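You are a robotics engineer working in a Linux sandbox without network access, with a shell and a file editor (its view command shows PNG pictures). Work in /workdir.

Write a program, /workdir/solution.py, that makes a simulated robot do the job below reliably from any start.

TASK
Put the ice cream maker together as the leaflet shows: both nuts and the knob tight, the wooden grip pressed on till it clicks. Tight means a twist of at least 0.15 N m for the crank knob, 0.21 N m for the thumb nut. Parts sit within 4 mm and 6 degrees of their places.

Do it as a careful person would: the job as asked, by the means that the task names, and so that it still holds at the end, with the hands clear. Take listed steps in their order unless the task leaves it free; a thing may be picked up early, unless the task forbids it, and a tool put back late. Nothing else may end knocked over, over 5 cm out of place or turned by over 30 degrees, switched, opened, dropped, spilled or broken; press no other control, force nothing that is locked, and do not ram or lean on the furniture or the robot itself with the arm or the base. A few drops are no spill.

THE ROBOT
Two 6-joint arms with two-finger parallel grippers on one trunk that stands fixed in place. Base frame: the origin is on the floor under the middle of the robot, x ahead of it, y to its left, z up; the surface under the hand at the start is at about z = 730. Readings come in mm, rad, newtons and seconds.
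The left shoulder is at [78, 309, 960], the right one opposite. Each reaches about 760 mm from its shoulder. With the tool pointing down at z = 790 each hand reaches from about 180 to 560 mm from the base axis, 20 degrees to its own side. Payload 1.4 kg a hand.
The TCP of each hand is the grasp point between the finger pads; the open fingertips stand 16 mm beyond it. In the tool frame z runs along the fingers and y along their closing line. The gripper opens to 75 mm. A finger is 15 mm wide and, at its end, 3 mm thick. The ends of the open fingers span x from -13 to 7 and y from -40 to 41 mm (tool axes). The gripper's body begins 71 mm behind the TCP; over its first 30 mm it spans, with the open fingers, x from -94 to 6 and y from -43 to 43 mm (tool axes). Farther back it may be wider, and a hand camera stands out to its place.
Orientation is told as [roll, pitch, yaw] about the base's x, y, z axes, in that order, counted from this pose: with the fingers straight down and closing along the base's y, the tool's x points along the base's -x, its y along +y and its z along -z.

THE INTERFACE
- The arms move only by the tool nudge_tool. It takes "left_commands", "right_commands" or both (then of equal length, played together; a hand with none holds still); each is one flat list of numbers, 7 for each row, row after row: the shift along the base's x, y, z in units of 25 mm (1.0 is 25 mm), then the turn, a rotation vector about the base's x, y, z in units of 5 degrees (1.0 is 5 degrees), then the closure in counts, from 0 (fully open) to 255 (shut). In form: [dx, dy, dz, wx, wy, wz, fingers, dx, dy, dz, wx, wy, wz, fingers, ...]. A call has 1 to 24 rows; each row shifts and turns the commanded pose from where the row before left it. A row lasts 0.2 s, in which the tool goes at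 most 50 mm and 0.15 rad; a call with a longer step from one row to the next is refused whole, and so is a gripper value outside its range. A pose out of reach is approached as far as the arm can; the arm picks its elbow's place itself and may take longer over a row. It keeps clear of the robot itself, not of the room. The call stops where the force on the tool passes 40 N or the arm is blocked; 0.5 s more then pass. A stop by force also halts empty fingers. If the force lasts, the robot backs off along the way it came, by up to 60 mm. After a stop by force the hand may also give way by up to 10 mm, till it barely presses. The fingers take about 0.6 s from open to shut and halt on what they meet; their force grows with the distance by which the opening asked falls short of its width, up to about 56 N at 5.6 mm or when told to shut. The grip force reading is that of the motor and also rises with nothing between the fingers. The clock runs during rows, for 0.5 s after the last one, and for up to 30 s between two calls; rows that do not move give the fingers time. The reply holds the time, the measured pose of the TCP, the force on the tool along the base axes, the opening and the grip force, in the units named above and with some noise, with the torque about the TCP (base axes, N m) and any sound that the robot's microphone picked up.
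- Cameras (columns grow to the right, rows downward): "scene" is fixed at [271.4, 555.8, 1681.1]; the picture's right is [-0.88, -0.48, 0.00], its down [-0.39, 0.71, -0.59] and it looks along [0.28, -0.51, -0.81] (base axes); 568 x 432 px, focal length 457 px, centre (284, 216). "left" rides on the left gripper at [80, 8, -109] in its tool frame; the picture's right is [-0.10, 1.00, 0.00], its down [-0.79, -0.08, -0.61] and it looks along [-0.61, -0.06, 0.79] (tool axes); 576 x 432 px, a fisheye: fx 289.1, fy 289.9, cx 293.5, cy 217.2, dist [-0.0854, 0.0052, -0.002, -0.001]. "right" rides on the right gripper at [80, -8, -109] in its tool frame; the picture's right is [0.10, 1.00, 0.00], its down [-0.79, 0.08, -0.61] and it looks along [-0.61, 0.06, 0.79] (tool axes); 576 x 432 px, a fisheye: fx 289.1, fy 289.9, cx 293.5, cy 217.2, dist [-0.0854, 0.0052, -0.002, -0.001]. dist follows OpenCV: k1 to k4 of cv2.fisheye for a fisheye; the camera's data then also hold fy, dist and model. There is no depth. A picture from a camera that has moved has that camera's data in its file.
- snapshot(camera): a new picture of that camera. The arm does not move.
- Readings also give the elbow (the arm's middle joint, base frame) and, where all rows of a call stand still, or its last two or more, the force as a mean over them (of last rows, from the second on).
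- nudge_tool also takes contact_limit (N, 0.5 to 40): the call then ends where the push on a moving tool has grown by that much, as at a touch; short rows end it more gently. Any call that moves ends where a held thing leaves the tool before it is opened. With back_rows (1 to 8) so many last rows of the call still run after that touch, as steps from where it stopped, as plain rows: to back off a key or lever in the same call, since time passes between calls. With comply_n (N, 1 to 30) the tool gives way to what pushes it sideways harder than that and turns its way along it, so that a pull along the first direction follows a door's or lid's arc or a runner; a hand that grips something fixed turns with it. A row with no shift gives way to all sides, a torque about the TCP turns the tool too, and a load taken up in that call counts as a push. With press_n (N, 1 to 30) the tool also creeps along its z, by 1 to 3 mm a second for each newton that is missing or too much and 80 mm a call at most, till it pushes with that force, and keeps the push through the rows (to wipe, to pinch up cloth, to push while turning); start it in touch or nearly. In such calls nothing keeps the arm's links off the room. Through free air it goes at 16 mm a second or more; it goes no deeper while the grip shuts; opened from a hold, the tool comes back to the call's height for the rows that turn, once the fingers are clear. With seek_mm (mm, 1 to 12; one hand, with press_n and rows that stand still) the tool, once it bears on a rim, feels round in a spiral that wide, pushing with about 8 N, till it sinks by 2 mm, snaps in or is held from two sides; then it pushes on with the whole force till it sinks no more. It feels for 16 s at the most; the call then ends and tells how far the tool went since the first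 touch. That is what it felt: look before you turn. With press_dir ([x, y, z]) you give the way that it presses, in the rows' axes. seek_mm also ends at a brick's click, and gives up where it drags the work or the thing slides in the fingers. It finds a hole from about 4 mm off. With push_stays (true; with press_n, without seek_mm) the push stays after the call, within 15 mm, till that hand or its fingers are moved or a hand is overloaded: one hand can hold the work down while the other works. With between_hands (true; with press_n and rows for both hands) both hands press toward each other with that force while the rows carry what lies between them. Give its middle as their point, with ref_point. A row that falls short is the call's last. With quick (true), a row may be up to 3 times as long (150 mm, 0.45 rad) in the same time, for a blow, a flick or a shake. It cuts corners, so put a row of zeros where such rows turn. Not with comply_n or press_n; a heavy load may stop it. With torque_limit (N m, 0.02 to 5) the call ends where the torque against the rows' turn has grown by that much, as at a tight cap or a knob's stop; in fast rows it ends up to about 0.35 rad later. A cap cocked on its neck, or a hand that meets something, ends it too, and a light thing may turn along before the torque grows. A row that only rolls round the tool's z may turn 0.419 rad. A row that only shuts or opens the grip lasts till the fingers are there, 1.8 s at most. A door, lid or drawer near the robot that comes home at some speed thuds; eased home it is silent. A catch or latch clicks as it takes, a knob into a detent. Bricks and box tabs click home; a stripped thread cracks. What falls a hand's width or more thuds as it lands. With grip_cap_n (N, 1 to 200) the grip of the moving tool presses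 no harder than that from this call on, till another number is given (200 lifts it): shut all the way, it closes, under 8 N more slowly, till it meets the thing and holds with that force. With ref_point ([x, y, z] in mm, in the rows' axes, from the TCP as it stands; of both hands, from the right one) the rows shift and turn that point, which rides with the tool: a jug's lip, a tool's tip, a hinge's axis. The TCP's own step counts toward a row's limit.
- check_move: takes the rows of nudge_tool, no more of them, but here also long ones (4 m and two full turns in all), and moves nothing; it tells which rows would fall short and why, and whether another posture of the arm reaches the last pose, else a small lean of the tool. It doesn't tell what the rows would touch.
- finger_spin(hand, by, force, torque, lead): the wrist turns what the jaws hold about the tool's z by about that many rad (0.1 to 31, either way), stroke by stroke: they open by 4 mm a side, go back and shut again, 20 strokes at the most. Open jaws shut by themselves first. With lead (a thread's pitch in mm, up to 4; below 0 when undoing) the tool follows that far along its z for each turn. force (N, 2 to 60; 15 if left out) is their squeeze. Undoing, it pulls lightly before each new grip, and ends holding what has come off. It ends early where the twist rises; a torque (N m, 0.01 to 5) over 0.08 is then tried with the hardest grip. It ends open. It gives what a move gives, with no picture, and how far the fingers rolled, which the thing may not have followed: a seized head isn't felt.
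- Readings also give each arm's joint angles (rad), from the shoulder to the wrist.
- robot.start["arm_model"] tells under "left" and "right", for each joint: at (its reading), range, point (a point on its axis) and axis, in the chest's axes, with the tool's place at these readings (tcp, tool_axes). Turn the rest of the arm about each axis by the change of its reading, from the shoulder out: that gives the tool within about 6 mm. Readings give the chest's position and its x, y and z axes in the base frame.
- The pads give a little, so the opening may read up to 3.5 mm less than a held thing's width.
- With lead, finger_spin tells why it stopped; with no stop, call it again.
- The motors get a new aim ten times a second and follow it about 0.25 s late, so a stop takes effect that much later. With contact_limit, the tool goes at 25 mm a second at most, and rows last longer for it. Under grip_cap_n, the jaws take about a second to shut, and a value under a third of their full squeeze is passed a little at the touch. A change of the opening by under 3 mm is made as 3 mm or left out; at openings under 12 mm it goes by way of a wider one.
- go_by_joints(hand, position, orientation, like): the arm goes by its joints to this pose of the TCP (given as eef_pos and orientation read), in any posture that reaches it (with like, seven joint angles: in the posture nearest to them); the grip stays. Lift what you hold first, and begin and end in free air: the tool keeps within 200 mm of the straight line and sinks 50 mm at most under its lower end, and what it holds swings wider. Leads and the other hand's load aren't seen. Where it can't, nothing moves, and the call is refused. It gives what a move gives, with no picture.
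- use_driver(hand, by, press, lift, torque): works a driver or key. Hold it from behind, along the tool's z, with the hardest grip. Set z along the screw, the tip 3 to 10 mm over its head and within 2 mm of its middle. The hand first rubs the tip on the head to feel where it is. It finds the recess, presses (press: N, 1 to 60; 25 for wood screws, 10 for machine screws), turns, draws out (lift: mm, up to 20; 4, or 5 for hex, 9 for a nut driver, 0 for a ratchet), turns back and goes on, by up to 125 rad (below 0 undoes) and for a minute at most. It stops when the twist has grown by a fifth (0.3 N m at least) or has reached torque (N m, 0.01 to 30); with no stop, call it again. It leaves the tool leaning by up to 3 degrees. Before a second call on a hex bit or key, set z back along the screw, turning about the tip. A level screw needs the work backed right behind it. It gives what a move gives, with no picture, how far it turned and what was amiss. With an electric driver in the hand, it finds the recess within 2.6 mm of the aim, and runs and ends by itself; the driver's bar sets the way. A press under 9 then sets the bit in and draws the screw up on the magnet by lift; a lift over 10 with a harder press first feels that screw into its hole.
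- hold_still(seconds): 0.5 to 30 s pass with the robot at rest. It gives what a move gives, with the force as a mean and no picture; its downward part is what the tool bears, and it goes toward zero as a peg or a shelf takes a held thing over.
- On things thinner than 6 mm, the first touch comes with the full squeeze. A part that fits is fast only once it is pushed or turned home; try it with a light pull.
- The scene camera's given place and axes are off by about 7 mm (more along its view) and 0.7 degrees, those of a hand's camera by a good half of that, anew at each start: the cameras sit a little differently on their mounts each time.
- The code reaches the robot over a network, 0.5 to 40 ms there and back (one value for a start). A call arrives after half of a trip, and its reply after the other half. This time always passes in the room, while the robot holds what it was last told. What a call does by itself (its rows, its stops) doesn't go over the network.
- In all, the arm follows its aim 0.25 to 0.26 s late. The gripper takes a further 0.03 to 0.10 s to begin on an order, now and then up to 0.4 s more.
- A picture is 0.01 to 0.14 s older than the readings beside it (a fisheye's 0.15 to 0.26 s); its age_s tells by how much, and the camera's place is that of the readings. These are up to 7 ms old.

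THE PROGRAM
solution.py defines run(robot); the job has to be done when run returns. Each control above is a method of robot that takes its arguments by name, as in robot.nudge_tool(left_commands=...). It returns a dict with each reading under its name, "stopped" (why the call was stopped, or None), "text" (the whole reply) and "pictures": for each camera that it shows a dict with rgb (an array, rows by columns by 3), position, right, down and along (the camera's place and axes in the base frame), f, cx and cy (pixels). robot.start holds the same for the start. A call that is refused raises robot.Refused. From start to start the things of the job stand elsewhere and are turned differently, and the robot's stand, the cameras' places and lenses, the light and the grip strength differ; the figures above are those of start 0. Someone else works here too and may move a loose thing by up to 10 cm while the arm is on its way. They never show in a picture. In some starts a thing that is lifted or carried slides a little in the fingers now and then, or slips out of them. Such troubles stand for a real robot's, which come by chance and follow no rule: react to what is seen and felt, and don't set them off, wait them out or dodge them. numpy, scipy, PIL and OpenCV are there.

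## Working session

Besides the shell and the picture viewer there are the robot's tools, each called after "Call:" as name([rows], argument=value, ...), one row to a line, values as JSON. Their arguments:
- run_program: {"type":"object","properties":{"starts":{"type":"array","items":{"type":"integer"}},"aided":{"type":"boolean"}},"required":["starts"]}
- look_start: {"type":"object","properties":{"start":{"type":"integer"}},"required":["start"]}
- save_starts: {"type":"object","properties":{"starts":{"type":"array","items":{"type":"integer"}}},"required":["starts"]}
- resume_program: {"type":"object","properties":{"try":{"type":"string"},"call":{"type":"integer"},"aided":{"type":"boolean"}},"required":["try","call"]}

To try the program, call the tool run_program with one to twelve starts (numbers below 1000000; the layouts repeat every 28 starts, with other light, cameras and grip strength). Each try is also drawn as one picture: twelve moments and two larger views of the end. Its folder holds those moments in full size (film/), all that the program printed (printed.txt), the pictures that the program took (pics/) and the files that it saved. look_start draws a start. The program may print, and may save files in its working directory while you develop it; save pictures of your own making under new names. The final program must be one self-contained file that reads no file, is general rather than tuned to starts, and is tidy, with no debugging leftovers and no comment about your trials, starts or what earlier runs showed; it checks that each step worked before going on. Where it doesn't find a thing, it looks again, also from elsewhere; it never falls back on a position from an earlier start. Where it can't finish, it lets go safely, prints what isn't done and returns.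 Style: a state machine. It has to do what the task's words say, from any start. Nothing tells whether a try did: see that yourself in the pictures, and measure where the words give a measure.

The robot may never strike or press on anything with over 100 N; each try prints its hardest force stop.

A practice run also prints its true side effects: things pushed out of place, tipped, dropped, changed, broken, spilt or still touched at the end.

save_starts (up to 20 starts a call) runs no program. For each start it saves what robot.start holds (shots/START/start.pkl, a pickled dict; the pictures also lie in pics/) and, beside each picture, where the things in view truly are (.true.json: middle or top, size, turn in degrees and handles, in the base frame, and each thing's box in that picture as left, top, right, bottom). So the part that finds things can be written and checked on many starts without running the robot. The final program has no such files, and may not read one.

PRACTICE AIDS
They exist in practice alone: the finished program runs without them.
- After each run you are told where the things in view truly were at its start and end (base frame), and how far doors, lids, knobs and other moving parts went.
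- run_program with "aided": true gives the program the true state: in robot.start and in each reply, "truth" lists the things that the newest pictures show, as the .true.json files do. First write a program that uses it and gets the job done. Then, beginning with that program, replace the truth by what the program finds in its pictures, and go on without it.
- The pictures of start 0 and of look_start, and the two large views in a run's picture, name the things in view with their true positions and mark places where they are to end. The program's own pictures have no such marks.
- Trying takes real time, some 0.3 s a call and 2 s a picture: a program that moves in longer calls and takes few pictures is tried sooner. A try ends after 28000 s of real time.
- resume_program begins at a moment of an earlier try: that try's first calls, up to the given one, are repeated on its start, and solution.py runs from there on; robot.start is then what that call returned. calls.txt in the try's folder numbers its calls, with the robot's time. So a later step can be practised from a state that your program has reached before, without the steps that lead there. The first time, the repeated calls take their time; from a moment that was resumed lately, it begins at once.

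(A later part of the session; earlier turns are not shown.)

```bash
cd /workdir; cat dev/src/10_geometry.py dev/src/20_meshes.py dev/src/25_shapes.py dev/src/30_pictures.py
```

```text
"""Puts the ice cream maker together as its leaflet shows.

The arms first calibrate themselves from the pictures of their hand cameras.
A state machine then fits one part after another. Each part is found in the
pictures, measured again in the fingers and checked in its place.

Units are mm, rad, N and s. A pose is a 4 x 4 matrix in the base frame.
"""
import itertools
from dataclasses import dataclass, field, replace
from functools import cached_property, lru_cache

import cv2
import numpy as np
from scipy import ndimage, sparse
from scipy.linalg import block_diag
from scipy.sparse.csgraph import connected_components
from scipy.spatial import cKDTree
from scipy.spatial.transform import Rotation

TABLE = 730.0
UP = np.array([0.0, 0.0, 1.0])
DEG = np.pi / 180


class Setback(Exception):
    """A step did not work out."""


# ---------------------------------------------------------------- geometry

def vec(*values):
    return np.array(values, float)


def length(v):
    return np.linalg.norm(v, axis=-1)


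def unit(v):
    return v / np.maximum(length(v), 1e-9)[..., None]


def wrap(angle, period=2 * np.pi):
    return (angle + period / 2) % period - period / 2


def heading(angle):
    return vec(np.cos(angle), np.sin(angle), 0)


def bearing(v):
    return np.arctan2(v[1], v[0])


def rot_x(a):
    c, s = np.cos(a), np.sin(a)
    return np.array([[1, 0, 0], [0, c, -s], [0, s, c]])


def rot_y(a):
    c, s = np.cos(a), np.sin(a)
    return np.array([[c, 0, s], [0, 1, 0], [-s, 0, c]])


def rot_z(a):
    c, s = np.cos(a), np.sin(a)
    return np.array([[c, -s, 0], [s, c, 0], [0, 0, 1]])


def rot(rotation_vector):
    return cv2.Rodrigues(np.array(rotation_vector, float))[0]


def rotation_vector(matrix):
    return Rotation.from_matrix(matrix).as_rotvec()


def skew(v):
    """The matrices of the cross product with v."""
    return np.cross(np.eye(3), v[..., None, :])


def pose(position=(0, 0, 0), rotation=np.eye(3)):
    T = np.eye(4)
    T[:3, :3], T[:3, 3] = rotation, position
    return T


def inverse(T):
    return pose(-T[:3, 3] @ T[:3, :3], T[:3, :3].T)


def apply(T, points):
    return np.asarray(points, float) @ T[:3, :3].T + T[:3, 3]


def moved(T, shift=(0, 0, 0), turn=(0, 0, 0)):
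    """T shifted, and turned about its own origin, in the base's axes."""
    return pose(T[:3, 3] + shift, rot(turn) @ T[:3, :3])


def raised(T, height):
    return moved(T, UP * height)


def difference(goal, now):
    """The shift and the turn that bring the pose now to the goal."""
    return goal[:3, 3] - now[:3, 3], rotation_vector(goal[:3, :3] @ now[:3, :3].T)


def upright(position, yaw=0.0):
    return pose(position, rot_z(yaw))


def yaw_of(T):
    return bearing(T[:3, 0])


def tilt_of(T):
    return np.arccos(np.clip(T[2, 2], -1, 1))


def apart(a, b):
    """The level distance between two poses."""
    return length(a[:2, 3] - b[:2, 3])


FINGERS_DOWN = np.diag([-1.0, 1.0, -1.0])


def tool_axes(yaw, lean=0.0):
    """Fingers that point down and lean towards yaw, closing across it."""
    return rot_z(yaw) @ rot_y(-lean) @ FINGERS_DOWN


# -------------------------------------------------------------- kinematics

JOINT_LOW = vec(-2.583, -1.536, 0.035, -1.536, 0.035, -2.059)
JOINT_HIGH = vec(3.019, 2.059, 3.054, 1.536, 3.107, 2.059)
UPPER_ARM, WRIST_LINK = 264.0, 74.0
FOREARM = vec(-60, 0, 245)
WRIST_TO_TCP = vec(44, 0, 166.3)


def arm_base(side):
    return vec(60, 300 * side, 960)


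def chain(side, q):
    """The tool's pose, a point on each joint's axis, and these axes."""
    base, turret = arm_base(side), rot_z(-side * q[0])
    shoulder = base + 20 * turret[:, 0]
    elbow = shoulder + UPPER_ARM * (turret @ rot_y(q[1]))[:, 2]
    wrist = elbow + turret @ rot_y(q[1] + q[2]) @ FOREARM
    link = turret @ rot_y(q[1] + q[2] + q[3])
    centre = wrist + WRIST_LINK * link[:, 2]
    hand = link @ rot_x(-side * (q[4] - np.pi / 2)) @ rot_z(-side * q[5])
    points = np.array([base, shoulder, elbow, wrist, centre, centre])
    axes = np.array([-side * UP, *[turret[:, 1]] * 3, -side * link[:, 0], -side * hand[:, 2]])
    return pose(centre + hand @ WRIST_TO_TCP, hand), points, axes


def forward(side, q):
    return chain(side, q)[0]


def inverse_kinematics(side, T):
    """The joint angles with the elbow up, or None beyond the arm's length."""
    centre = apply(T, -WRIST_TO_TCP) - arm_base(side)
    azimuth = bearing(centre)
    hand = rot_z(-azimuth) @ T[:3, :3]
    pitch = np.arctan2(hand[0, 2], hand[2, 2]) % (2 * np.pi)
    swing = -np.arcsin(np.clip(hand[1, 2], -1, 1))
    roll = bearing((rot_x(-swing) @ rot_y(-pitch) @ hand)[:, 0])
    out = np.hypot(*centre[:2]) - 20 - WRIST_LINK * np.sin(pitch)
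    up = centre[2] - WRIST_LINK * np.cos(pitch)
    fore = np.hypot(FOREARM[0], FOREARM[2])
    cosine = (out ** 2 + up ** 2 - UPPER_ARM ** 2 - fore ** 2) / (2 * UPPER_ARM * fore)
    if abs(cosine) > 1:
        return None
    bend = np.arccos(cosine)
    shoulder = np.arctan2(out, up) - np.arctan2(fore * np.sin(bend), UPPER_ARM + fore * cosine)
    elbow = bend + np.arctan2(-FOREARM[0], FOREARM[2])
    return vec(-side * azimuth, shoulder, elbow, pitch - shoulder - elbow,
               np.pi / 2 - side * swing, -side * roll)


def jacobian(side, q, point):
    """The shift of a point on the hand, and its turn, for each joint."""
    _, points, axes = chain(side, q)
    return np.vstack([np.cross(axes, point - points).T, axes.T])


def sag(side, q, lag=np.zeros(6)):
    """How far the links stand from the motors by flex and by the gears' play."""
    T, points, axes = chain(side, q)
    centres = np.array([points[1], *(points[1:4] + points[2:5]) / 2, points[4],
                        apply(T, (-44, 0, -100))])
    weights = 9.81e-3 * vec(0, 1.2, 1.0, 0.4, 0.35, 0.7)
    carried = np.cumsum(weights[::-1])[::-1]
    lever = np.cumsum((weights[:, None] * centres)[::-1], 0)[::-1] - carried[:, None] * points
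    torque = lever[:, 0] * axes[:, 1] - lever[:, 1] * axes[:, 0]
    loaded = np.tanh(torque / 0.05)
    return DEG * (vec(0, 0.04, 0, 0.37, 0.7, 0) * torque + vec(0, 0, 0, 0.15, 0.11, 0) * loaded
                  + vec(0.16, 0, 0, 0.14, 0.08, 0.07) * np.tanh(lag / 0.003) * (1 - loaded ** 2))


def nominal_mount(side):
    """The hand camera's pose in the tool frame: x right, y down, z along."""
    along = unit(vec(-0.6082, -0.0597 * side, 0.7914))
    down = unit(np.cross(along, vec(-0.0976 * side, 0.9952, 0)))
    return pose((80.1, 7.85 * side, -109.3), np.column_stack([np.cross(down, along), down, along]))


# ------------------------------------------------------------------ meshes

def loft(rings, hollow=False):
    """The solid through a row of rings. A hollow one joins its last ring to its first."""
    rings = np.array(rings, float)
    if not hollow:
        middles = rings[[0, -1]].mean(1, keepdims=True)
        ends = middles + 1e-4 * (rings[[0, -1]] - middles)
        rings = np.concatenate([ends[:1], rings, ends[1:]])
    a = np.arange(rings.size // 3).reshape(rings.shape[:2])
    b, d = np.roll(a, -1, 1), np.roll(a, -1, 0)
    c = np.roll(b, -1, 0)
    faces = np.concatenate([np.stack([a, b, c], -1), np.stack([a, c, d], -1)]).reshape(-1, 3)
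    vertices = rings.reshape(-1, 3)
    return vertices, faces if np.linalg.det(vertices[faces]).sum() > 0 else faces[:, ::-1]


def lathe(*profile, sides=36, hollow=False, x=0.0, phase=0.5):
    """A solid of revolution from (radius, height) pairs, its axis at x."""
    angles = (np.arange(sides) + phase) * 2 * np.pi / sides
    return loft([np.column_stack([x + r * np.cos(angles), r * np.sin(angles), np.full(sides, z)])
                 for r, z in profile], hollow)


def rectangle(xs, ys, z):
    return [(xs[0], ys[0], z), (xs[1], ys[0], z), (xs[1], ys[1], z), (xs[0], ys[1], z)]


def box(xs, ys, zs):
    return loft([rectangle(xs, ys, z) for z in zs])


def placed(T, solid):
    return apply(T, solid[0]), solid[1]


def around(count, *solids):
    """Copies of the solids, evenly turned about z."""
    return [placed(upright((0, 0, 0), 2 * np.pi * k / count), solid)
            for k in range(count) for solid in solids]


class Mesh:
    """Closed solids, with the edges that a camera can see of them."""

    def __init__(self, *solids):
        starts = np.cumsum([0] + [len(vertices) for vertices, _ in solids])
        self.vertices = np.vstack([vertices for vertices, _ in solids])
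        faces = np.vstack([faces + start for (_, faces), start in zip(solids, starts)])
        corners = self.vertices[faces]
        normals = np.cross(corners[:, 1] - corners[:, 0], corners[:, 2] - corners[:, 0])
        real = length(normals) > 0.05
        self.normals = unit(normals)
        self.levels = (self.normals * corners[:, 0]).sum(1)
        self.corners, self.real = corners, real
        sides = np.sort(np.stack([faces, np.roll(faces, 1, 1)], -1).reshape(-1, 2), 1)
        order = np.lexsort(sides.T)
        edges, beside = sides[order[::2]], order.reshape(-1, 2) // 3
        keep = real[beside].all(1)
        self.edges, self.beside = edges[keep], beside[keep]
        self.sharp = self.normals[self.beside].prod(1).sum(1) < np.cos(38 * DEG)

    @lru_cache(None)
    def skin(self, step):
        """Points on the surface, about step apart."""
        points = []
        for a, b, c in self.corners[self.real]:
            count = int(max(length(b - a), length(c - a)) / step * 1.5) + 1
            u, v = np.nonzero(np.tri(count + 1)[::-1])
            points.append(a + (np.outer(u, b - a) + np.outer(v, c - a)) / count)
        points = np.vstack(points)
        return points[np.unique((points / step).round(), axis=0, return_index=True)[1]]

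    def facing(self, eye):
        return self.normals @ eye > self.levels

    def outline(self, eye, step, most):
        """Points on the creases and contours seen from the eye, and their directions."""
        front = self.facing(eye)[self.beside]
        edges = self.edges[(front[:, 0] != front[:, 1]) | (self.sharp & front.any(1))]
        a, b = self.vertices[edges[:, 0]], self.vertices[edges[:, 1]]
        spans = np.r_[0, np.cumsum(length(unit(a - eye) - unit(b - eye)))]
        count = int(np.clip(spans[-1] / step, 1, most))
        at = np.interp((np.arange(count) + 0.5) / count * spans[-1], spans, np.arange(len(spans)))
        index = at.astype(int)
        return a[index] + (at - index)[:, None] * (b - a)[index], unit(b - a)[index]

    def hides(self, eye, points):
        """Which of the points lie behind this mesh."""
        front = self.facing(eye) & self.real
        corners = (self.corners[front] - eye).astype(np.float32)
        rays = (points - eye).astype(np.float32)
        walls = np.cross(corners, np.roll(corners, 1, 1))
        within = (rays @ walls[:, 0].T >= 0) & (rays @ walls[:, 1].T >= 0)
        ray, face = np.nonzero(within & (rays @ walls[:, 2].T >= 0))
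        normals = self.normals[front][face]
        share = (normals * corners[face, 0]).sum(1) / np.minimum((normals * rays[ray]).sum(1), -1e-6)
        hidden = np.zeros(len(points), bool)
        hidden[ray[(1 - share) * length(rays[ray]) > 1.0]] = True
        return hidden


# ------------------------------------------------------------------ shapes

FINGER_SECTIONS = [(15.7, -5.8, 0, 2.85), (-10.7, -29.5, 0.9, 7.45),
                   (-49.2, -62, 3.25, 23.4), (-66, -90, 4, 23.5)]
PALM = Mesh(box((-94, 7), (-62, 62), (-80, -58)), box((-72, -14), (-30, 30), (-150, -80)))


@lru_cache(None)
def fingers(opening):
    return Mesh(*[loft([rectangle((back, 6), side * (opening / 2 + vec(inner, outer)), z)
                        for z, back, inner, outer in FINGER_SECTIONS]) for side in (1, -1)])


def ring(*profile, **options):
    return lathe(*profile, hollow=True, **options)


def square(half, z):
    return rectangle((-half, half), (-half, half), z)


@dataclass(eq=False)
class Shape:
    """A kind of part, with its underside at z = 0.

    It looks the same after a turn by period, or after any turn if that is 0.
    It is searched for by its outline at the height level, and by its tint
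    against the table: redness, blueness and brightness. On the table it lies
    in the pose rest.
    """
    name: str
    mesh: Mesh
    period: float
    level: float
    tint: tuple
    rest: np.ndarray = field(default_factory=pose)


STUD_X, CRANK_PIN_X = 108.0, 72.3

TUB = Shape("tub", Mesh(
    ring((85.1, 0), (95, 149.3), (83.2, 149.3), (73.8, 11.2), (73.8, 0), sides=18, phase=0),
    ring((66.4, 11.2), (66.4, 33.2), (61, 33.2), (51.1, 19), (51.1, 11.2), sides=24),
    lathe((74, 0), (74, 11), sides=18, phase=0),
    *around(2, loft([rectangle((93.6, x), (-17.35, 17.35), z)
                     for x, z in ((100.6, 128.4), (100.6, 171.7), (123.8, 171.7), (123.8, 180))]),
            lathe((3.6, 180), (3.6, 201), sides=12, x=STUD_X))), np.pi, 180, (-0.3, -0.15, -0.6))
CAN = Shape("can", Mesh(lathe((50, 0), (50, 145), (47.9, 145), (47.9, 2))), 0, 145, (0, 0, -0.5))
DASHER = Shape("dasher", Mesh(
    lathe((9.6, 0), (9.6, 14.3), (6.8, 14.3), (6.8, 202.4), sides=20),
    loft([square(4.4, 202.4), square(4.4, 211.8), square(3.2, 215)]),
    lathe((2.7, 215), (2.7, 224), sides=12),
    *around(4, box((6, 44.1), (-2.6, 2.6), (0, 5.3)), box((6, 44.1), (-2.6, 2.6), (105.2, 110.1))),
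    *around(2, box((32.6, 44.1), (-2.55, 2.55), (5.3, 105.2)),
            box((-1.2, 1.2), (20.1, 29.85), (5.3, 105.2)))), np.pi, 110, (0, 0, -0.3))
LID = Shape("lid", Mesh(ring((54, 0), (54, 11.8), (16, 11.8), (16, 28), (7.5, 28), (7.5, 0))),
            0, 13, (0, 0, 0))
FRAME = Shape("top frame", Mesh(
    ring((17.9, 9.4), (17.9, 24.5), (15, 27.7), (7.7, 27.7), (7.7, 9.4), sides=24),
    box((-123.9, 123.9), (-17.9, 17.9), (0, 9.4)),
    *around(2, loft([rectangle((17.5, x), (-2.8, 2.8), z) for x, z in ((80, 9.4), (17.6, 21.3))]),
            lathe((4.65, 9.3), (4.65, 9.5), sides=16, x=STUD_X))), np.pi, 9, (-0.35, -0.15, -0.6))
NUT = Shape("thumb nut", Mesh(ring((7.9, 0), (7.9, 5.2), (13.86, 5.2), (13.86, 14), (3.9, 14), (3.9, 0),
                                   sides=24)), 0, 13, (0.2, -0.7, -0.3))
BUSHING = Shape("bushing", Mesh(ring((15.04, 0), (15.04, 8.9), (7.2, 8.9), (7.2, 0), sides=24)),
                0, 9, (0, -0.05, 0.3))
CRANK = Shape("crank", Mesh(
    loft([square(11.45, 0), square(11.45, 11), square(4.8, 11), square(4.8, 0)], hollow=True),
    box((11.45, 81.6), (-7.5, 7.5), (0, 8.7)),
    lathe((3.9, 8.7), (3.9, 34.2), (2.6, 35.5), sides=12, x=CRANK_PIN_X)), 2 * np.pi, 9, (0.65, 0, -0.8))
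KNOB = Shape("knob", Mesh(lathe((11.8, 0), (11.8, 14), (7.9, 19), sides=24)), 0, 13, (0, 0, -1.3))
GRIP = Shape("wooden grip", Mesh(lathe((4.5, 28), (4.5, 0), (11, 0), (11, 28), (13, 40), (11, 49), (6.5, 52),
                                       sides=24)), 2 * np.pi, 13, (0.2, -0.3, -0.1),
             pose((-26, 0, 11), rot_y(87 * DEG)))
TABLE_TOP = Shape("table", Mesh(box((-347, 347), (-598, 598), (-1, 0))), np.pi, 0, (0, 0, 0))


# ---------------------------------------------------------------- pictures

class Lens:
    """The fisheye of a hand camera."""

    def __init__(self, shot):
        self.focus = 1.001 * vec(shot["f"], shot["fy"])
        self.centre = vec(shot["cx"] + 0.6, shot["cy"] + 0.5)
        self.size = shot["rgb"].shape[:2]
        self.terms = [*np.array(shot["dist"])[::-1], 1.0]

    def bend(self, angle):
        return angle * np.polyval(np.array(self.terms, angle.dtype), angle * angle)

    def project(self, points):
        radius = np.hypot(points[..., 0], points[..., 1]) + 1e-9
        scale = self.bend(np.minimum(np.arctan2(radius, points[..., 2]), 1.6)) / radius
        return points[..., :2] * scale[..., None] * self.focus + self.centre

    def rays(self, pixels):
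        plane = (pixels - self.centre) / self.focus
        angles = np.linspace(0, 1.6, 2000)
        angle = np.interp(length(plane), self.bend(angles), angles)[..., None]
        return np.concatenate([unit(plane) * np.sin(angle), np.cos(angle)], -1)

    def covers(self, pixels):
        inside = (pixels > 3) & (pixels < vec(*self.size[::-1]) - 4)
        return inside.all(-1) & (length(pixels - self.centre) < 278)


def read(image, pixels):
    """The image's values at a table of pixel places."""
    return cv2.remap(image, pixels.astype(np.float32), None, cv2.INTER_LINEAR)


def grain_of(image):
    """The edges as vectors of twice their angle, of a length that levels off at 1."""
    dx, dy = (cv2.Scharr(image, -1, *way, scale=1 / 32) for way in ((1, 0), (0, 1)))
    channels = np.ones(3, np.float32)
    a, b = (dx * dx - dy * dy) @ channels, 2 * (dx * dy) @ channels
    return np.stack([a, b], -1) / (np.hypot(a, b) + 4.0 ** 2)[..., None]


def doubled(normals):
    return np.stack([normals[..., 0] ** 2 - normals[..., 1] ** 2,
                     2 * normals[..., 0] * normals[..., 1]], -1)


@dataclass(eq=False)
class Picture:
    rgb: np.ndarray
    lens: Lens
    side: int
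    joints: np.ndarray
    opening: float
    tool: np.ndarray
    camera: np.ndarray

    @cached_property
    def tones(self):
        """The colours, smoothed and with the dark ones spread out."""
        return cv2.GaussianBlur(255 * (self.rgb.astype(np.float32) / 255 + 0.02) ** 0.65, (0, 0), 0.7)

    @cached_property
    def grain(self):
        return grain_of(self.tones)

    @cached_property
    def tints(self):
        """Redness, blueness and brightness against the bright, grey table top."""
        red, green, blue = cv2.split(np.log(self.tones))
        tints = np.dstack([red - green, blue - green, green]) / 0.65
        sample = tints[::4, ::4].reshape(-1, 3)
        grey = sample[(length(sample[:, :2]) < 0.25) & (sample[:, 2] > np.percentile(sample[:, 2], 65))]
        return tints - np.median(grey if len(grey) else sample, 0)

    @property
    def eye(self):
        return self.camera[:3, 3]

    def project(self, points):
        return self.lens.project(apply(inverse(self.camera), points))

    def hand(self, but=None):
        """The meshes of the hand that bears the camera, with their pose."""
        return [(mesh, self.tool) for mesh in (fingers(round(self.opening)), PALM) if mesh is not but]

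    def mask(self, scenery, margin):
        """The pixels that show neither the hand nor the scenery."""
        mask = np.zeros(self.lens.size, np.uint8)
        cv2.circle(mask, np.intp(self.lens.centre), 280, 1, -1)
        shares = np.linspace(0, 1, 4, endpoint=False)[:, None]
        for mesh, T in [*scenery, *self.hand()]:
            corners = mesh.corners[mesh.facing(apply(inverse(T), self.eye)) & mesh.real][:, :, None]
            rims = corners + shares * (np.roll(corners, 1, 1) - corners)
            rims = self.project(apply(T, rims.reshape(len(corners), -1, 3)))
            for rim in rims[self.lens.covers(rims).any(1)]:
                cv2.fillPoly(mask, [np.int32(rim.round())], 0)
        return cv2.erode(mask, np.ones((2 * margin + 1,) * 2), borderValue=0)

    def sees(self, points, scenery):
        """Which points are in the picture and hidden by no (mesh, pose) of the scenery."""
        seen = self.lens.covers(self.project(points))
        for mesh, T in scenery:
            local = inverse(T)
            seen[seen] = ~mesh.hides(apply(local, self.eye), apply(local, points[seen]))
        return seen
```

```bash
cd /workdir; cat dev/src/40_fitting.py dev/src/50_calibration.py
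```

```text
# ------------------------------------------------- fitting meshes to pictures

def spread(shift=0.0, rise=0.0, tilt=0.0, spin=0.0):
    """The covariance of a pose, from mm and degrees."""
    return np.diag((vec(shift, shift, rise, tilt * DEG, tilt * DEG, spin * DEG) + 1e-5) ** 2)


def play(T, pivot, shifts, turns):
    """The covariance of the pose T from mm along, and degrees about, the axes of the pose pivot."""
    axes, none = pivot[:3, :3], np.zeros((3, 3))
    root = np.block([[axes * shifts, skew(pivot[:3, 3] - T[:3, 3]) @ axes * turns * DEG],
                     [none, axes * turns * DEG]])
    return root @ root.T + spread()


@dataclass
class Fit:
    pose: np.ndarray
    support: float = 0.0
    count: int = 0
    covariance: np.ndarray = None


class Trace:
    """The outline of a mesh in one picture, and how it moves with the mesh's pose."""

    def __init__(self, mesh, T, picture, scenery, most):
        self.picture = picture
        eye = apply(inverse(T), picture.eye)
        points, directions = mesh.outline(eye, 0.008, most)
        keep = ~mesh.hides(eye, points)
        points, directions = apply(T, points[keep]), directions[keep] @ T[:3, :3].T
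        sight = points - picture.eye
        aside = 0.008 * length(sight)[:, None] * unit(np.cross(sight, directions))
        keep = picture.sees(np.vstack([points + aside, points - aside]), scenery).reshape(2, -1).all(0)
        self.points, directions = points[keep], directions[keep]
        self.pixels = picture.project(self.points)
        flow = np.stack([picture.project(self.points + 0.01 * axis) - self.pixels
                         for axis in np.eye(3)], -1) / 0.01
        self.normals = unit(np.einsum("nij,nj->ni", flow, directions))[:, ::-1] * (1, -1)
        self.flow = np.concatenate([flow, -flow @ skew(self.points - T[:3, 3])], -1)
        self.rates = np.einsum("ni,nij->nj", self.normals, self.flow)

    def supports(self, changes, blur):
        """How well the outline lies on edges after each of these changes of the pose."""
        grain = cv2.GaussianBlur(self.picture.grain, (0, 0), blur)
        pixels = self.pixels + (changes @ self.flow.reshape(-1, 6).T).reshape(len(changes), -1, 2)
        return np.einsum("kni,ni->k", read(grain, pixels), doubled(self.normals))

    def peaks(self, reach):
        """The places of the edges across the outline, and their strengths."""
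        steps = np.arange(-reach - 1, reach + 1.01, 0.5)
        across = self.pixels[:, None] + steps[:, None] * self.normals[:, None]
        along = self.normals[:, None, ::-1] * (1, -1)
        strips = [read(self.picture.tones, across + k * along) for k in (-1.2, 0, 1.2)]
        mean = sum(strips) / 3
        slope = length(mean[:, 2:] - mean[:, :-2])
        askew = length(strips[2] - strips[0])[:, 2:-2] / 2.4
        before, here, after = slope[:, :-2], slope[:, 1:-1], slope[:, 2:]
        places = steps[2:-2] + 0.25 * (after - before) / np.maximum(2 * here - before - after, 1e-6)
        peak = (here > before) & (here >= after)
        return np.where(peak, places, 99), peak * here ** 2 / (here ** 2 + 4.0 ** 2 + 6 * askew ** 2)


def traces_of(mesh, T, pictures, scenery, most):
    traces = [Trace(mesh, T, picture, [*scenery, *picture.hand(but=mesh)], most)
              for picture in pictures]
    return [trace for trace in traces if len(trace.pixels) > 3]


def refine(mesh, prior, T, doubt, pictures, scenery, reaches=(4, 2.5, 2)):
    """Draws the mesh's outline onto the nearest edges, from the pose T on."""
    stiffness, result = np.linalg.inv(doubt), Fit(prior, covariance=doubt)
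    for reach in reaches:
        traces = traces_of(mesh, T, pictures, scenery, 700)
        if not traces:
            break
        places, strengths = map(np.vstack, zip(*[trace.peaks(reach) for trace in traces]))
        rates, rows = np.vstack([trace.rates for trace in traces]), np.arange(len(places))
        gone, change = np.concatenate(difference(T, prior)), np.zeros(6)
        for width in np.geomspace(reach / 2, max(reach / 4, 0.6), 6):
            misses = places - (rates @ change)[:, None]
            likely = strengths * np.exp(-0.5 * (misses / width) ** 2)
            best = likely.argmax(1)
            weighted = rates.T * likely[rows, best]
            information = stiffness + weighted @ rates
            change = np.linalg.solve(information, weighted @ places[rows, best] - stiffness @ gone)
        T = moved(T, change[:3], change[3:])
        result = Fit(T, likely.max(1).mean(), len(rows), np.linalg.inv(information))
    return result


def fit(mesh, prior, doubt, pictures, scenery=()):
    """The pose near the prior, within the covariance doubt, that suits the pictures best."""
    traces = traces_of(mesh, prior, pictures, scenery, 250)
    if not traces:
        return Fit(prior, covariance=doubt)
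    draws = np.random.default_rng(0).normal(size=(1000, 6)) @ np.linalg.cholesky(doubt).T
    changes = draws * np.linspace(0, 1.6, 1000)[:, None]
    for blur, share in ((2.2, 0.3), (1.5, 0.12)):
        best = np.argsort(-sum(trace.supports(changes, blur) for trace in traces))[:20]
        changes = np.vstack([changes[best], changes[best].repeat(25, 0) + share * draws[:500]])
    scores = sum(trace.supports(changes, 1.0) for trace in traces)
    rates = np.vstack([trace.rates for trace in traces])
    results = []
    while len(results) < 3 and np.isfinite(scores.max()):
        change = changes[scores.argmax()]
        start = moved(prior, change[:3], change[3:])
        results.append(refine(mesh, prior, start, doubt, pictures, scenery))
        scores[np.abs((changes - change) @ rates.T).mean(1) < 2] = -np.inf
    return max(results, key=lambda result: result.support)


# ------------------------------------------------------------- calibration

def see_fingers(pictures):
    """Where the fingers stand from where the camera's nominal mount would show them."""
    camera = nominal_mount(pictures[0].side)
    still = replace(pictures[0], rgb=np.median([picture.rgb for picture in pictures], 0),
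                    tool=pose(), camera=camera)
    root = np.block([[camera[:3, :3] * (2.5, 2.5, 4.5), skew(camera[:3, 3]) * 0.3 * DEG],
                     [np.zeros((3, 3)), np.eye(3) * 0.3 * DEG]])
    return fit(fingers(round(still.opening)), pose(), root @ root.T, [still])


def features_of(picture):
    grey = cv2.cvtColor(np.clip(picture.tones, 0, 255), cv2.COLOR_RGB2GRAY).astype(np.uint8)
    detector = cv2.SIFT_create(1200, contrastThreshold=0.02, enable_precise_upscale=True)
    spots, looks = detector.detectAndCompute(grey, picture.mask([], 12))
    return picture.lens.rays(np.array([spot.pt for spot in spots])), np.sqrt(looks / looks.sum(1)[:, None])


def matches(a, b, features_a, features_b):
    """The pairs of features that show the same spot in two pictures."""
    (rays_a, looks_a), (rays_b, looks_b) = features_a, features_b
    unlike = 1.0001 - looks_a @ looks_b.T
    i, j = np.arange(len(rays_a)), unlike.argmin(1)
    first, second = np.partition(unlike, 1, 1)[:, :2].T
    plane = np.cross(rays_a @ a.camera[:3, :3].T, rays_b[j] @ b.camera[:3, :3].T)
    good = (unlike.argmin(0)[j] == i) & (first < 0.6 * second)
    good &= abs(plane @ unit(a.eye - b.eye)) < 0.2
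    i, j = i[good], j[good]
    if len(i) >= 15:
        agree = cv2.findEssentialMat(rays_a[i, :2] / rays_a[i, 2:], rays_b[j, :2] / rays_b[j, 2:],
                                     np.eye(3), cv2.USAC_ACCURATE, 0.999, 0.005)[1]
        if agree is not None and agree.sum() >= 15:
            return np.column_stack([i, j])[agree.ravel() > 0]
    return np.zeros((0, 2), int)


def sightings_in(pictures):
    """For spots of the room seen three times or more: picture, spot and ray of each sighting."""
    features = [features_of(picture) for picture in pictures]
    starts = np.cumsum([0] + [len(rays) for rays, _ in features])
    pairs = np.vstack([matches(pictures[i], pictures[j], features[i], features[j]) + starts[[i, j]]
                       for i, j in itertools.combinations(range(len(pictures)), 2)])
    links = sparse.coo_matrix((np.ones(len(pairs)), pairs.T), shape=(starts[-1],) * 2)
    spot = connected_components(links, directed=False)[1]
    view = np.repeat(np.arange(len(pictures)), np.diff(starts))
    both = spot * len(pictures) + view
    keep = np.bincount(both)[both] == 1
    keep &= np.bincount(spot, keep)[spot] >= 3
    rays = np.vstack([rays for rays, _ in features])
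    return view[keep], np.unique(spot[keep], return_inverse=True)[1], rays[keep]


def block_rows(blocks, columns):
    """A sparse matrix with one block in each row of blocks."""
    return sparse.bsr_matrix((blocks, columns, np.arange(len(blocks) + 1))).tocsr()


def calibrate(pictures):
    """Each arm's joint offsets and camera mount, by bundle adjustment of its pictures.

    The unknowns are, for each arm, six joint offsets and six corrections to what
    the fingers tell of the mount, then six small joint errors for each picture.
    The pictures get their corrected poses. The spots of the room are returned too.
    """
    hands = {side: see_fingers([p for p in pictures if p.side == side]) for side in (1, -1)}
    stiffness = block_diag(*[block for hand in hands.values() for block in (
        np.eye(6) / (3 * DEG) ** 2, np.linalg.inv(hand.covariance + spread(0.2, 0.3, 0.03, 0.03)))],
        np.eye(6 * len(pictures)) / (0.1 * DEG) ** 2)
    x = np.zeros((4 + len(pictures), 6))

    def mount(side):
        return inverse(moved(hands[side].pose, x[2 - side, :3], x[2 - side, 3:])) @ nominal_mount(side)

    def place_cameras():
        rates = np.zeros((len(pictures), 6, *x.shape))
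        for k, p in enumerate(pictures):
            q = p.joints + x[1 - p.side] + x[4 + k]
            p.tool = forward(p.side, q)
            p.camera = p.tool @ mount(p.side)
            axes = p.tool[:3, :3]
            rates[k, :, 1 - p.side] = rates[k, :, 4 + k] = jacobian(p.side, q, p.eye)
            rates[k, :, 2 - p.side] = np.block([[-axes, skew(p.eye - p.tool[:3, 3]) @ axes],
                                                [np.zeros((3, 3)), -axes]])
        cameras = np.array([p.camera for p in pictures])[view]
        return cameras[:, :3, 3], np.einsum("nij,nj->ni", cameras[:, :3, :3], rays), rates.reshape(-1, x.size)

    def per_spot(values):
        sums = np.zeros((spot.max() + 1, *values.shape[1:]))
        np.add.at(sums, spot, values)
        return sums

    view, spot, rays = sightings_in(pictures)
    eyes, seen, rates = place_cameras()
    across = np.eye(3) * 1.002 - seen[:, :, None] * seen[:, None]
    spots = np.linalg.solve(per_spot(across), per_spot(across @ (eyes + 1000 * seen)[..., None]))[..., 0]
    for tolerance in np.r_[np.geomspace(0.08, 0.0015, 22), [0.0015] * 8]:
        distance = length(spots[spot] - eyes)[:, None, None]
        expected = unit(spots[spot] - eyes)
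        misses = length(expected - seen)
        weights = (tolerance ** 2 + misses ** 2)[:, None, None] ** -0.5
        by_spot = weights * (np.eye(3) - expected[:, :, None] * expected[:, None]) / distance
        own = per_spot(by_spot.transpose(0, 2, 1) @ by_spot + np.eye(3) / (0.5 * distance) ** 2)
        own = block_rows(np.linalg.inv(own), np.arange(len(own)))
        by_view = block_rows(np.concatenate([-by_spot, weights * skew(seen)], 2), view)
        by_view.resize(by_view.shape[0], len(rates))
        by_spot, errors = block_rows(by_spot, spot), (weights[:, 0] * (expected - seen)).ravel()
        shared, pull = by_view.T @ by_spot, by_spot.T @ errors
        reduced = (by_view.T @ by_view - shared @ own @ shared.T).toarray()
        step = -np.linalg.solve(stiffness + rates.T @ reduced @ rates, stiffness @ x.ravel()
                                + rates.T @ (by_view.T @ errors - shared @ (own @ pull)))
        spots -= (own @ (pull + shared.T @ (rates @ step))).reshape(-1, 3)
        x += step.reshape(x.shape)
        eyes, seen, rates = place_cameras()
    if np.median(np.bincount(view, misses < 0.004)) < 20:
        raise Setback("the cameras' pictures do not agree")
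    agreeing = (misses < 0.003)[:, None]
    sure = (per_spot(agreeing)[:, 0] >= 3) & (length(per_spot(agreeing * seen)) < 0.985 * per_spot(agreeing)[:, 0])
    return {side: (x[1 - side], mount(side)) for side in hands}, spots[sure]
```

```bash
cd /workdir; cat dev/src/55_finding.py dev/src/60_arms.py
```

```text
# ----------------------------------------------------------------- finding

def lying(shape, T):
    """The shape's pose on the table at the place and turn of the level pose T."""
    return upright((*T[:2, 3], TABLE), yaw_of(T)) @ shape.rest


def middle_of(shape, T):
    return apply(T, (shape.mesh.vertices.min(0) + shape.mesh.vertices.max(0)) / 2)


def views_of(shape, T, pictures, scenery, most):
    """The nearest pictures that show a good share of the shape."""
    points = apply(T, shape.mesh.vertices[::len(shape.mesh.vertices) // 20 + 1])
    near = sorted(pictures, key=lambda picture: length(picture.eye - middle_of(shape, T)))
    good = (picture for picture in near if picture.sees(points, [*scenery, *picture.hand()]).mean() > 0.5)
    return list(itertools.islice(good, most))


class Overview:
    """Pictures laid onto level planes over a patch of the room, and merged."""

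    def __init__(self, pictures, scenery, low, high, step=2.0):
        self.pictures, self.low, self.step = pictures, vec(*low), step
        self.size = 8 * np.ceil((vec(*high) - low) / step / 8).astype(int)
        self.masks = [picture.mask(scenery, 3) for picture in pictures]

    @lru_cache(3)
    def layer(self, level):
        """The edges, the tints and the weight of the pictures at this height over the table."""
        cells = np.stack(np.meshgrid(*map(np.arange, self.size // 8)), -1) * 8 + 3.5
        points = np.dstack([self.low + cells * self.step, np.full(cells.shape[:2], TABLE + level)])
        sums = np.zeros((*self.size[::-1], 6), np.float32)
        for picture, mask in zip(self.pictures, self.masks):
            distance = length(points - picture.eye)
            weight = (picture.eye[2] - TABLE - level) / distance * (400 / distance) ** 2
            pixels, weight = (cv2.resize(table.astype(np.float32), self.size)
                              for table in (picture.project(points), np.maximum(weight, 0)))
            weight *= read(mask, pixels)
            layers = np.dstack([grain_of(read(picture.tones, pixels)), read(picture.tints, pixels),
                                np.ones_like(weight)])
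            sums += layers * weight[..., None]
        return sums[..., :2] / (sums[..., 5:] + 0.05), sums[..., 2:5] / (sums[..., 5:] + 1e-6)

    def footprint(self, shape, yaw):
        """The shape from above, down to its level."""
        corners = apply(upright((0, 0, 0), yaw) @ shape.rest, shape.mesh.corners)
        upward = shape.mesh.normals @ shape.rest[2, :3] > 0.1
        half = int(length(corners[..., :2]).max() / self.step) + 4
        image = np.zeros((3 * (2 * half + 1),) * 2, np.uint8)
        for face in corners[upward & (corners[..., 2].max(1) > shape.level - 3)]:
            cv2.fillPoly(image, [np.int32((3 * (face[:, :2] / self.step + half) + 1).round())], 255)
        return cv2.resize(image, None, fx=1 / 3, fy=1 / 3, interpolation=cv2.INTER_AREA) / np.float32(255)

    def candidates(self, shape, count):
        """The poses at which the edges and the tint suit the shape best."""
        grain, tints = self.layer(shape.level)
        planes = cv2.split(cv2.GaussianBlur(grain, (0, 0), 1.0))
        suits = np.exp(-0.5 * length((tints - shape.tint) / (0.2, 0.25, 0.7)) ** 2).astype(np.float32)
        radius = length(apply(shape.rest, shape.mesh.vertices)[:, :2]).max()
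        yaws = np.arange(0, shape.period + 1e-6, min(3 * self.step / radius, 0.25))
        best, best_yaw = np.zeros((2, *suits.shape), np.float32)
        for yaw in yaws:
            footprint = self.footprint(shape, yaw)
            edges = grain_of(cv2.merge([10 * footprint] * 3))
            score = sum(cv2.filter2D(plane, -1, edge / length(edges).sum(), borderType=cv2.BORDER_CONSTANT)
                        for plane, edge in zip(planes, cv2.split(edges)))
            score *= 0.2 + cv2.filter2D(suits, -1, footprint / footprint.sum())
            best_yaw[score > best] = yaw
            best = np.maximum(best, score)
        for _ in range(count):
            row, column = np.unravel_index(best.argmax(), best.shape)
            yield best[row, column], upright((*self.low + vec(column, row) * self.step, TABLE), best_yaw[row, column])
            cv2.circle(best, (int(column), int(row)), int(15 / self.step) + 2, -1, -1)

    def find(self, shape, scenery, doubt, taken=()):
        """The best fit of the shape here, away from the places taken. None if nothing fits."""
        best, best_merit = None, 0
        for score, T in self.candidates(shape, 6):
            if score < best_merit or score < 0.1:
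                break
            if any(length(T[:2, 3] - place[:2]) < 20 for place in taken):
                continue
            views = views_of(shape, T @ shape.rest, self.pictures, scenery, 6)
            for turn in (0, np.pi) if shape is GRIP else (0, np.pi / 2) if shape is DASHER else (0,):
                result = fit(shape.mesh, T @ pose(rotation=rot_z(turn)) @ shape.rest, doubt, views, scenery)
                if result.support > 0.3 and score * result.support > best_merit:
                    best, best_merit = result, score * result.support
        return best


# -------------------------------------------------------------------- arms

ROW_SHIFT, ROW_TURN = 45.0, 0.14
STRAIGHT_ELBOW = np.arctan2(-FOREARM[0], FOREARM[2])
STIFFNESS = vec(80, 80, 80, 10, 10, 10) * 1000
FRICTION = vec(0.25, 0.8, 0.5, 0.55, 0.5, 0.3) * DEG


class Arm:
    """One arm. Poses and joints are true ones; aim and motors are the motors' angles."""

    def __init__(self, rig, name, side):
        self.rig, self.name, self.side = rig, name, side
        self.offsets, self.mount = np.zeros(6), nominal_mount(side)
        self.closure, self.trim = 0, np.zeros(6)
        self.take_readings()
        self.aim = self.motors

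    def take_readings(self):
        """Takes the joint readings, made finer with the reading of the tool's pose."""
        q, position, angles, self.opening, self.force, self.torque = (
            np.array(self.rig.readings[f"{self.name}_{key}"], float) for key in
            ("joint angles", "eef_pos", "orientation", "gripper_width", "ft_force", "torque"))
        q, self.opening = np.delete(q, 2), float(self.opening)
        T = pose(position, Rotation.from_euler("xyz", angles).as_matrix() @ FINGERS_DOWN)
        weights = vec(5, 5, 5, 1000, 1000, 1000)
        J = weights[:, None] * jacobian(self.side, q, position)
        miss = weights * np.concatenate(difference(T, forward(self.side, q)))
        self.motors = q + np.linalg.solve(J.T @ J + 1e6 * np.eye(6), J.T @ miss)

    @property
    def joints(self):
        q = self.motors + self.offsets
        return q + sag(self.side, q, self.motors - self.aim)

    @property
    def pose(self):
        return self.pose_at(self.joints)

    def pose_at(self, q):
        return self.rig.stand @ forward(self.side, q)

    def leeway(self, q):
        """How far these angles are from the joints' ends and from a straight elbow."""
        motors = q - self.offsets
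        return min(*motors - JOINT_LOW, *JOINT_HIGH - motors, motors[2] - STRAIGHT_ELBOW - 10 * DEG)

    def angles_for(self, T, leeway=0.0):
        """The joint angles for this pose of the tool, or None if it is out of reach."""
        q = inverse_kinematics(self.side, inverse(self.rig.stand) @ T)
        return q if q is not None and self.leeway(q) >= leeway else None

    def within_reach(self, T):
        """The tool's pose, leaning outward a little if the arm cannot reach it otherwise."""
        axis = unit(np.cross(T[:3, 3] - arm_base(self.side), UP))
        leaning = (moved(T, turn=axis * lean * DEG) for lean in range(0, 13, 2))
        return next((other for other in leaning if self.angles_for(other, 3 * DEG) is not None), T)

    def motors_for(self, goal):
        """The motors' angles for true joint angles or for a pose of the tool."""
        q = goal if goal.ndim == 1 else self.angles_for(goal)
        if q is None:
            raise Setback(f"a pose is out of the {self.name} arm's reach")
        return q - self.offsets - sag(self.side, q)

    def rows(self, aims):
        poses = [forward(self.side, q) for q in (self.aim, *aims)]
        steps = [difference(b, a) for a, b in zip(poses, poses[1:])]
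        return [float(v) for shift, turn in steps for v in (*shift / 25, *turn / (5 * DEG), self.closure)]

    def send(self, aims, **options):
        """Takes the motors through these angles, one in each row. Returns why it stopped."""
        for start in range(0, len(aims), 24):
            batch = aims[start:start + 24]
            stopped = self.rig.call("nudge_tool", **{f"{self.name}_commands": self.rows(batch)}, **options)
            self.aim = self.motors if stopped else batch[-1]
            if stopped:
                return stopped
        return None

    def paced(self, aims, speed):
        """Rows along a line through these angles that start and end gently."""
        aims = np.array([self.aim, *aims])
        aims = np.vstack([aims[:1], *[np.linspace(a, b, 5)[1:] for a, b in zip(aims, aims[1:])]])
        poses = [forward(self.side, q) for q in aims]
        steps = [difference(b, a) for a, b in zip(poses, poses[1:])]
        spans = np.cumsum([0] + [max(length(s) / ROW_SHIFT, length(t) / ROW_TURN, 1e-6) for s, t in steps])
        count = int(spans[-1] / speed) + 3
        paces = np.minimum(np.minimum(np.arange(1, count + 1), np.arange(count, 0, -1)), 2.5)
        at = np.cumsum(paces) / paces.sum() * spans[-1]
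        return list(np.column_stack([np.interp(at, spans, column) for column in aims.T]))

    def swing(self, *path, speed=1.0):
        """Goes by the joints through these true angles."""
        stopped = self.send(self.paced([self.motors_for(q) + self.trim for q in path], speed))
        if stopped:
            raise Setback(f"the {self.name} arm was stopped: {stopped}")

    def aims_along(self, *poses):
        """Aims along straight lines of the tool, each ahead of its joint by the friction."""
        start = self.pose
        path, slack = [self.motors], self.motors - self.motors_for(self.joints)
        for a, b in zip((start, *poses), poses):
            shift, turn = difference(b, a)
            count = int(max(length(shift) / 8, length(turn) / 0.05)) + 1
            path += [self.motors_for(moved(a, k * shift, k * turn)) + slack for k in np.linspace(0, 1, count + 1)[1:]]
        path = np.array(path)
        ahead = np.tanh((path[1:] - path[np.maximum(np.arange(len(path) - 1) - 1, 0)]) / (0.15 * DEG))
        return path[1:] + self.trim + FRICTION * ahead

    def glide(self, *poses, speed=0.25, **options):
        """Takes the tool along straight lines through these poses. Returns why it stopped."""
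        return self.send(self.paced(self.aims_along(*poses), speed), **options)

    def settle(self, T, within, tries=6, speed=0.25):
        """Takes the tool to this pose through free air, and corrects till it is this near."""
        for _ in range(tries):
            stopped = self.glide(T, speed=speed)
            if stopped:
                raise Setback(f"the {self.name} hand was stopped: {stopped}")
            self.trim = np.clip(self.trim + 0.5 * (self.angles_for(T, -1) - self.joints), -4 * DEG, 4 * DEG)
            shift, turn = difference(T, self.pose)
            if length(shift * (1, 1, 0.6)) < within and length(turn) < within * 0.7 * DEG:
                return

    def give(self, force=(0, 0, 0), torque=(0, 0, 0), at=None):
        """How far the aim has to lead the motors for this force and torque (N mm) at a point."""
        point = apply(inverse(self.rig.stand), self.pose[:3, 3] if at is None else at)
        return jacobian(self.side, self.joints, point).T @ np.r_[force, torque] / STIFFNESS

    def ask_width(self, width):
        """The fingers go to this width with the next rows."""
        self.closure = float(np.clip(255 * (1 - width / 75), 0, 255))

    def grip(self, width, force=200.0):
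        """Opens to this width, or shuts with this force."""
        self.ask_width(width)
        self.send([self.aim] * 2, grip_cap_n=force)

    def look(self):
        self.rig.call("hold_still", seconds=0.5)
        shot = self.rig.robot.snapshot(camera=self.name)["pictures"][self.name]
        return Picture(shot["rgb"], Lens(shot), self.side, self.joints, self.opening,
                       self.pose, self.pose @ self.mount)


class Rig:
    """The robot with its newest readings. Its stand levels the base frame with the table."""

    def __init__(self, robot):
        self.robot, self.readings, self.stand = robot, robot.start, pose()
        self.arms = [Arm(self, "left", 1), Arm(self, "right", -1)]

    def call(self, control, **arguments):
        try:
            self.readings = getattr(self.robot, control)(**arguments)
        except self.robot.Refused as refusal:
            raise Setback(f"{control} was refused: {refusal}") from None
        for arm in self.arms:
            arm.take_readings()
        return self.readings["stopped"]
```

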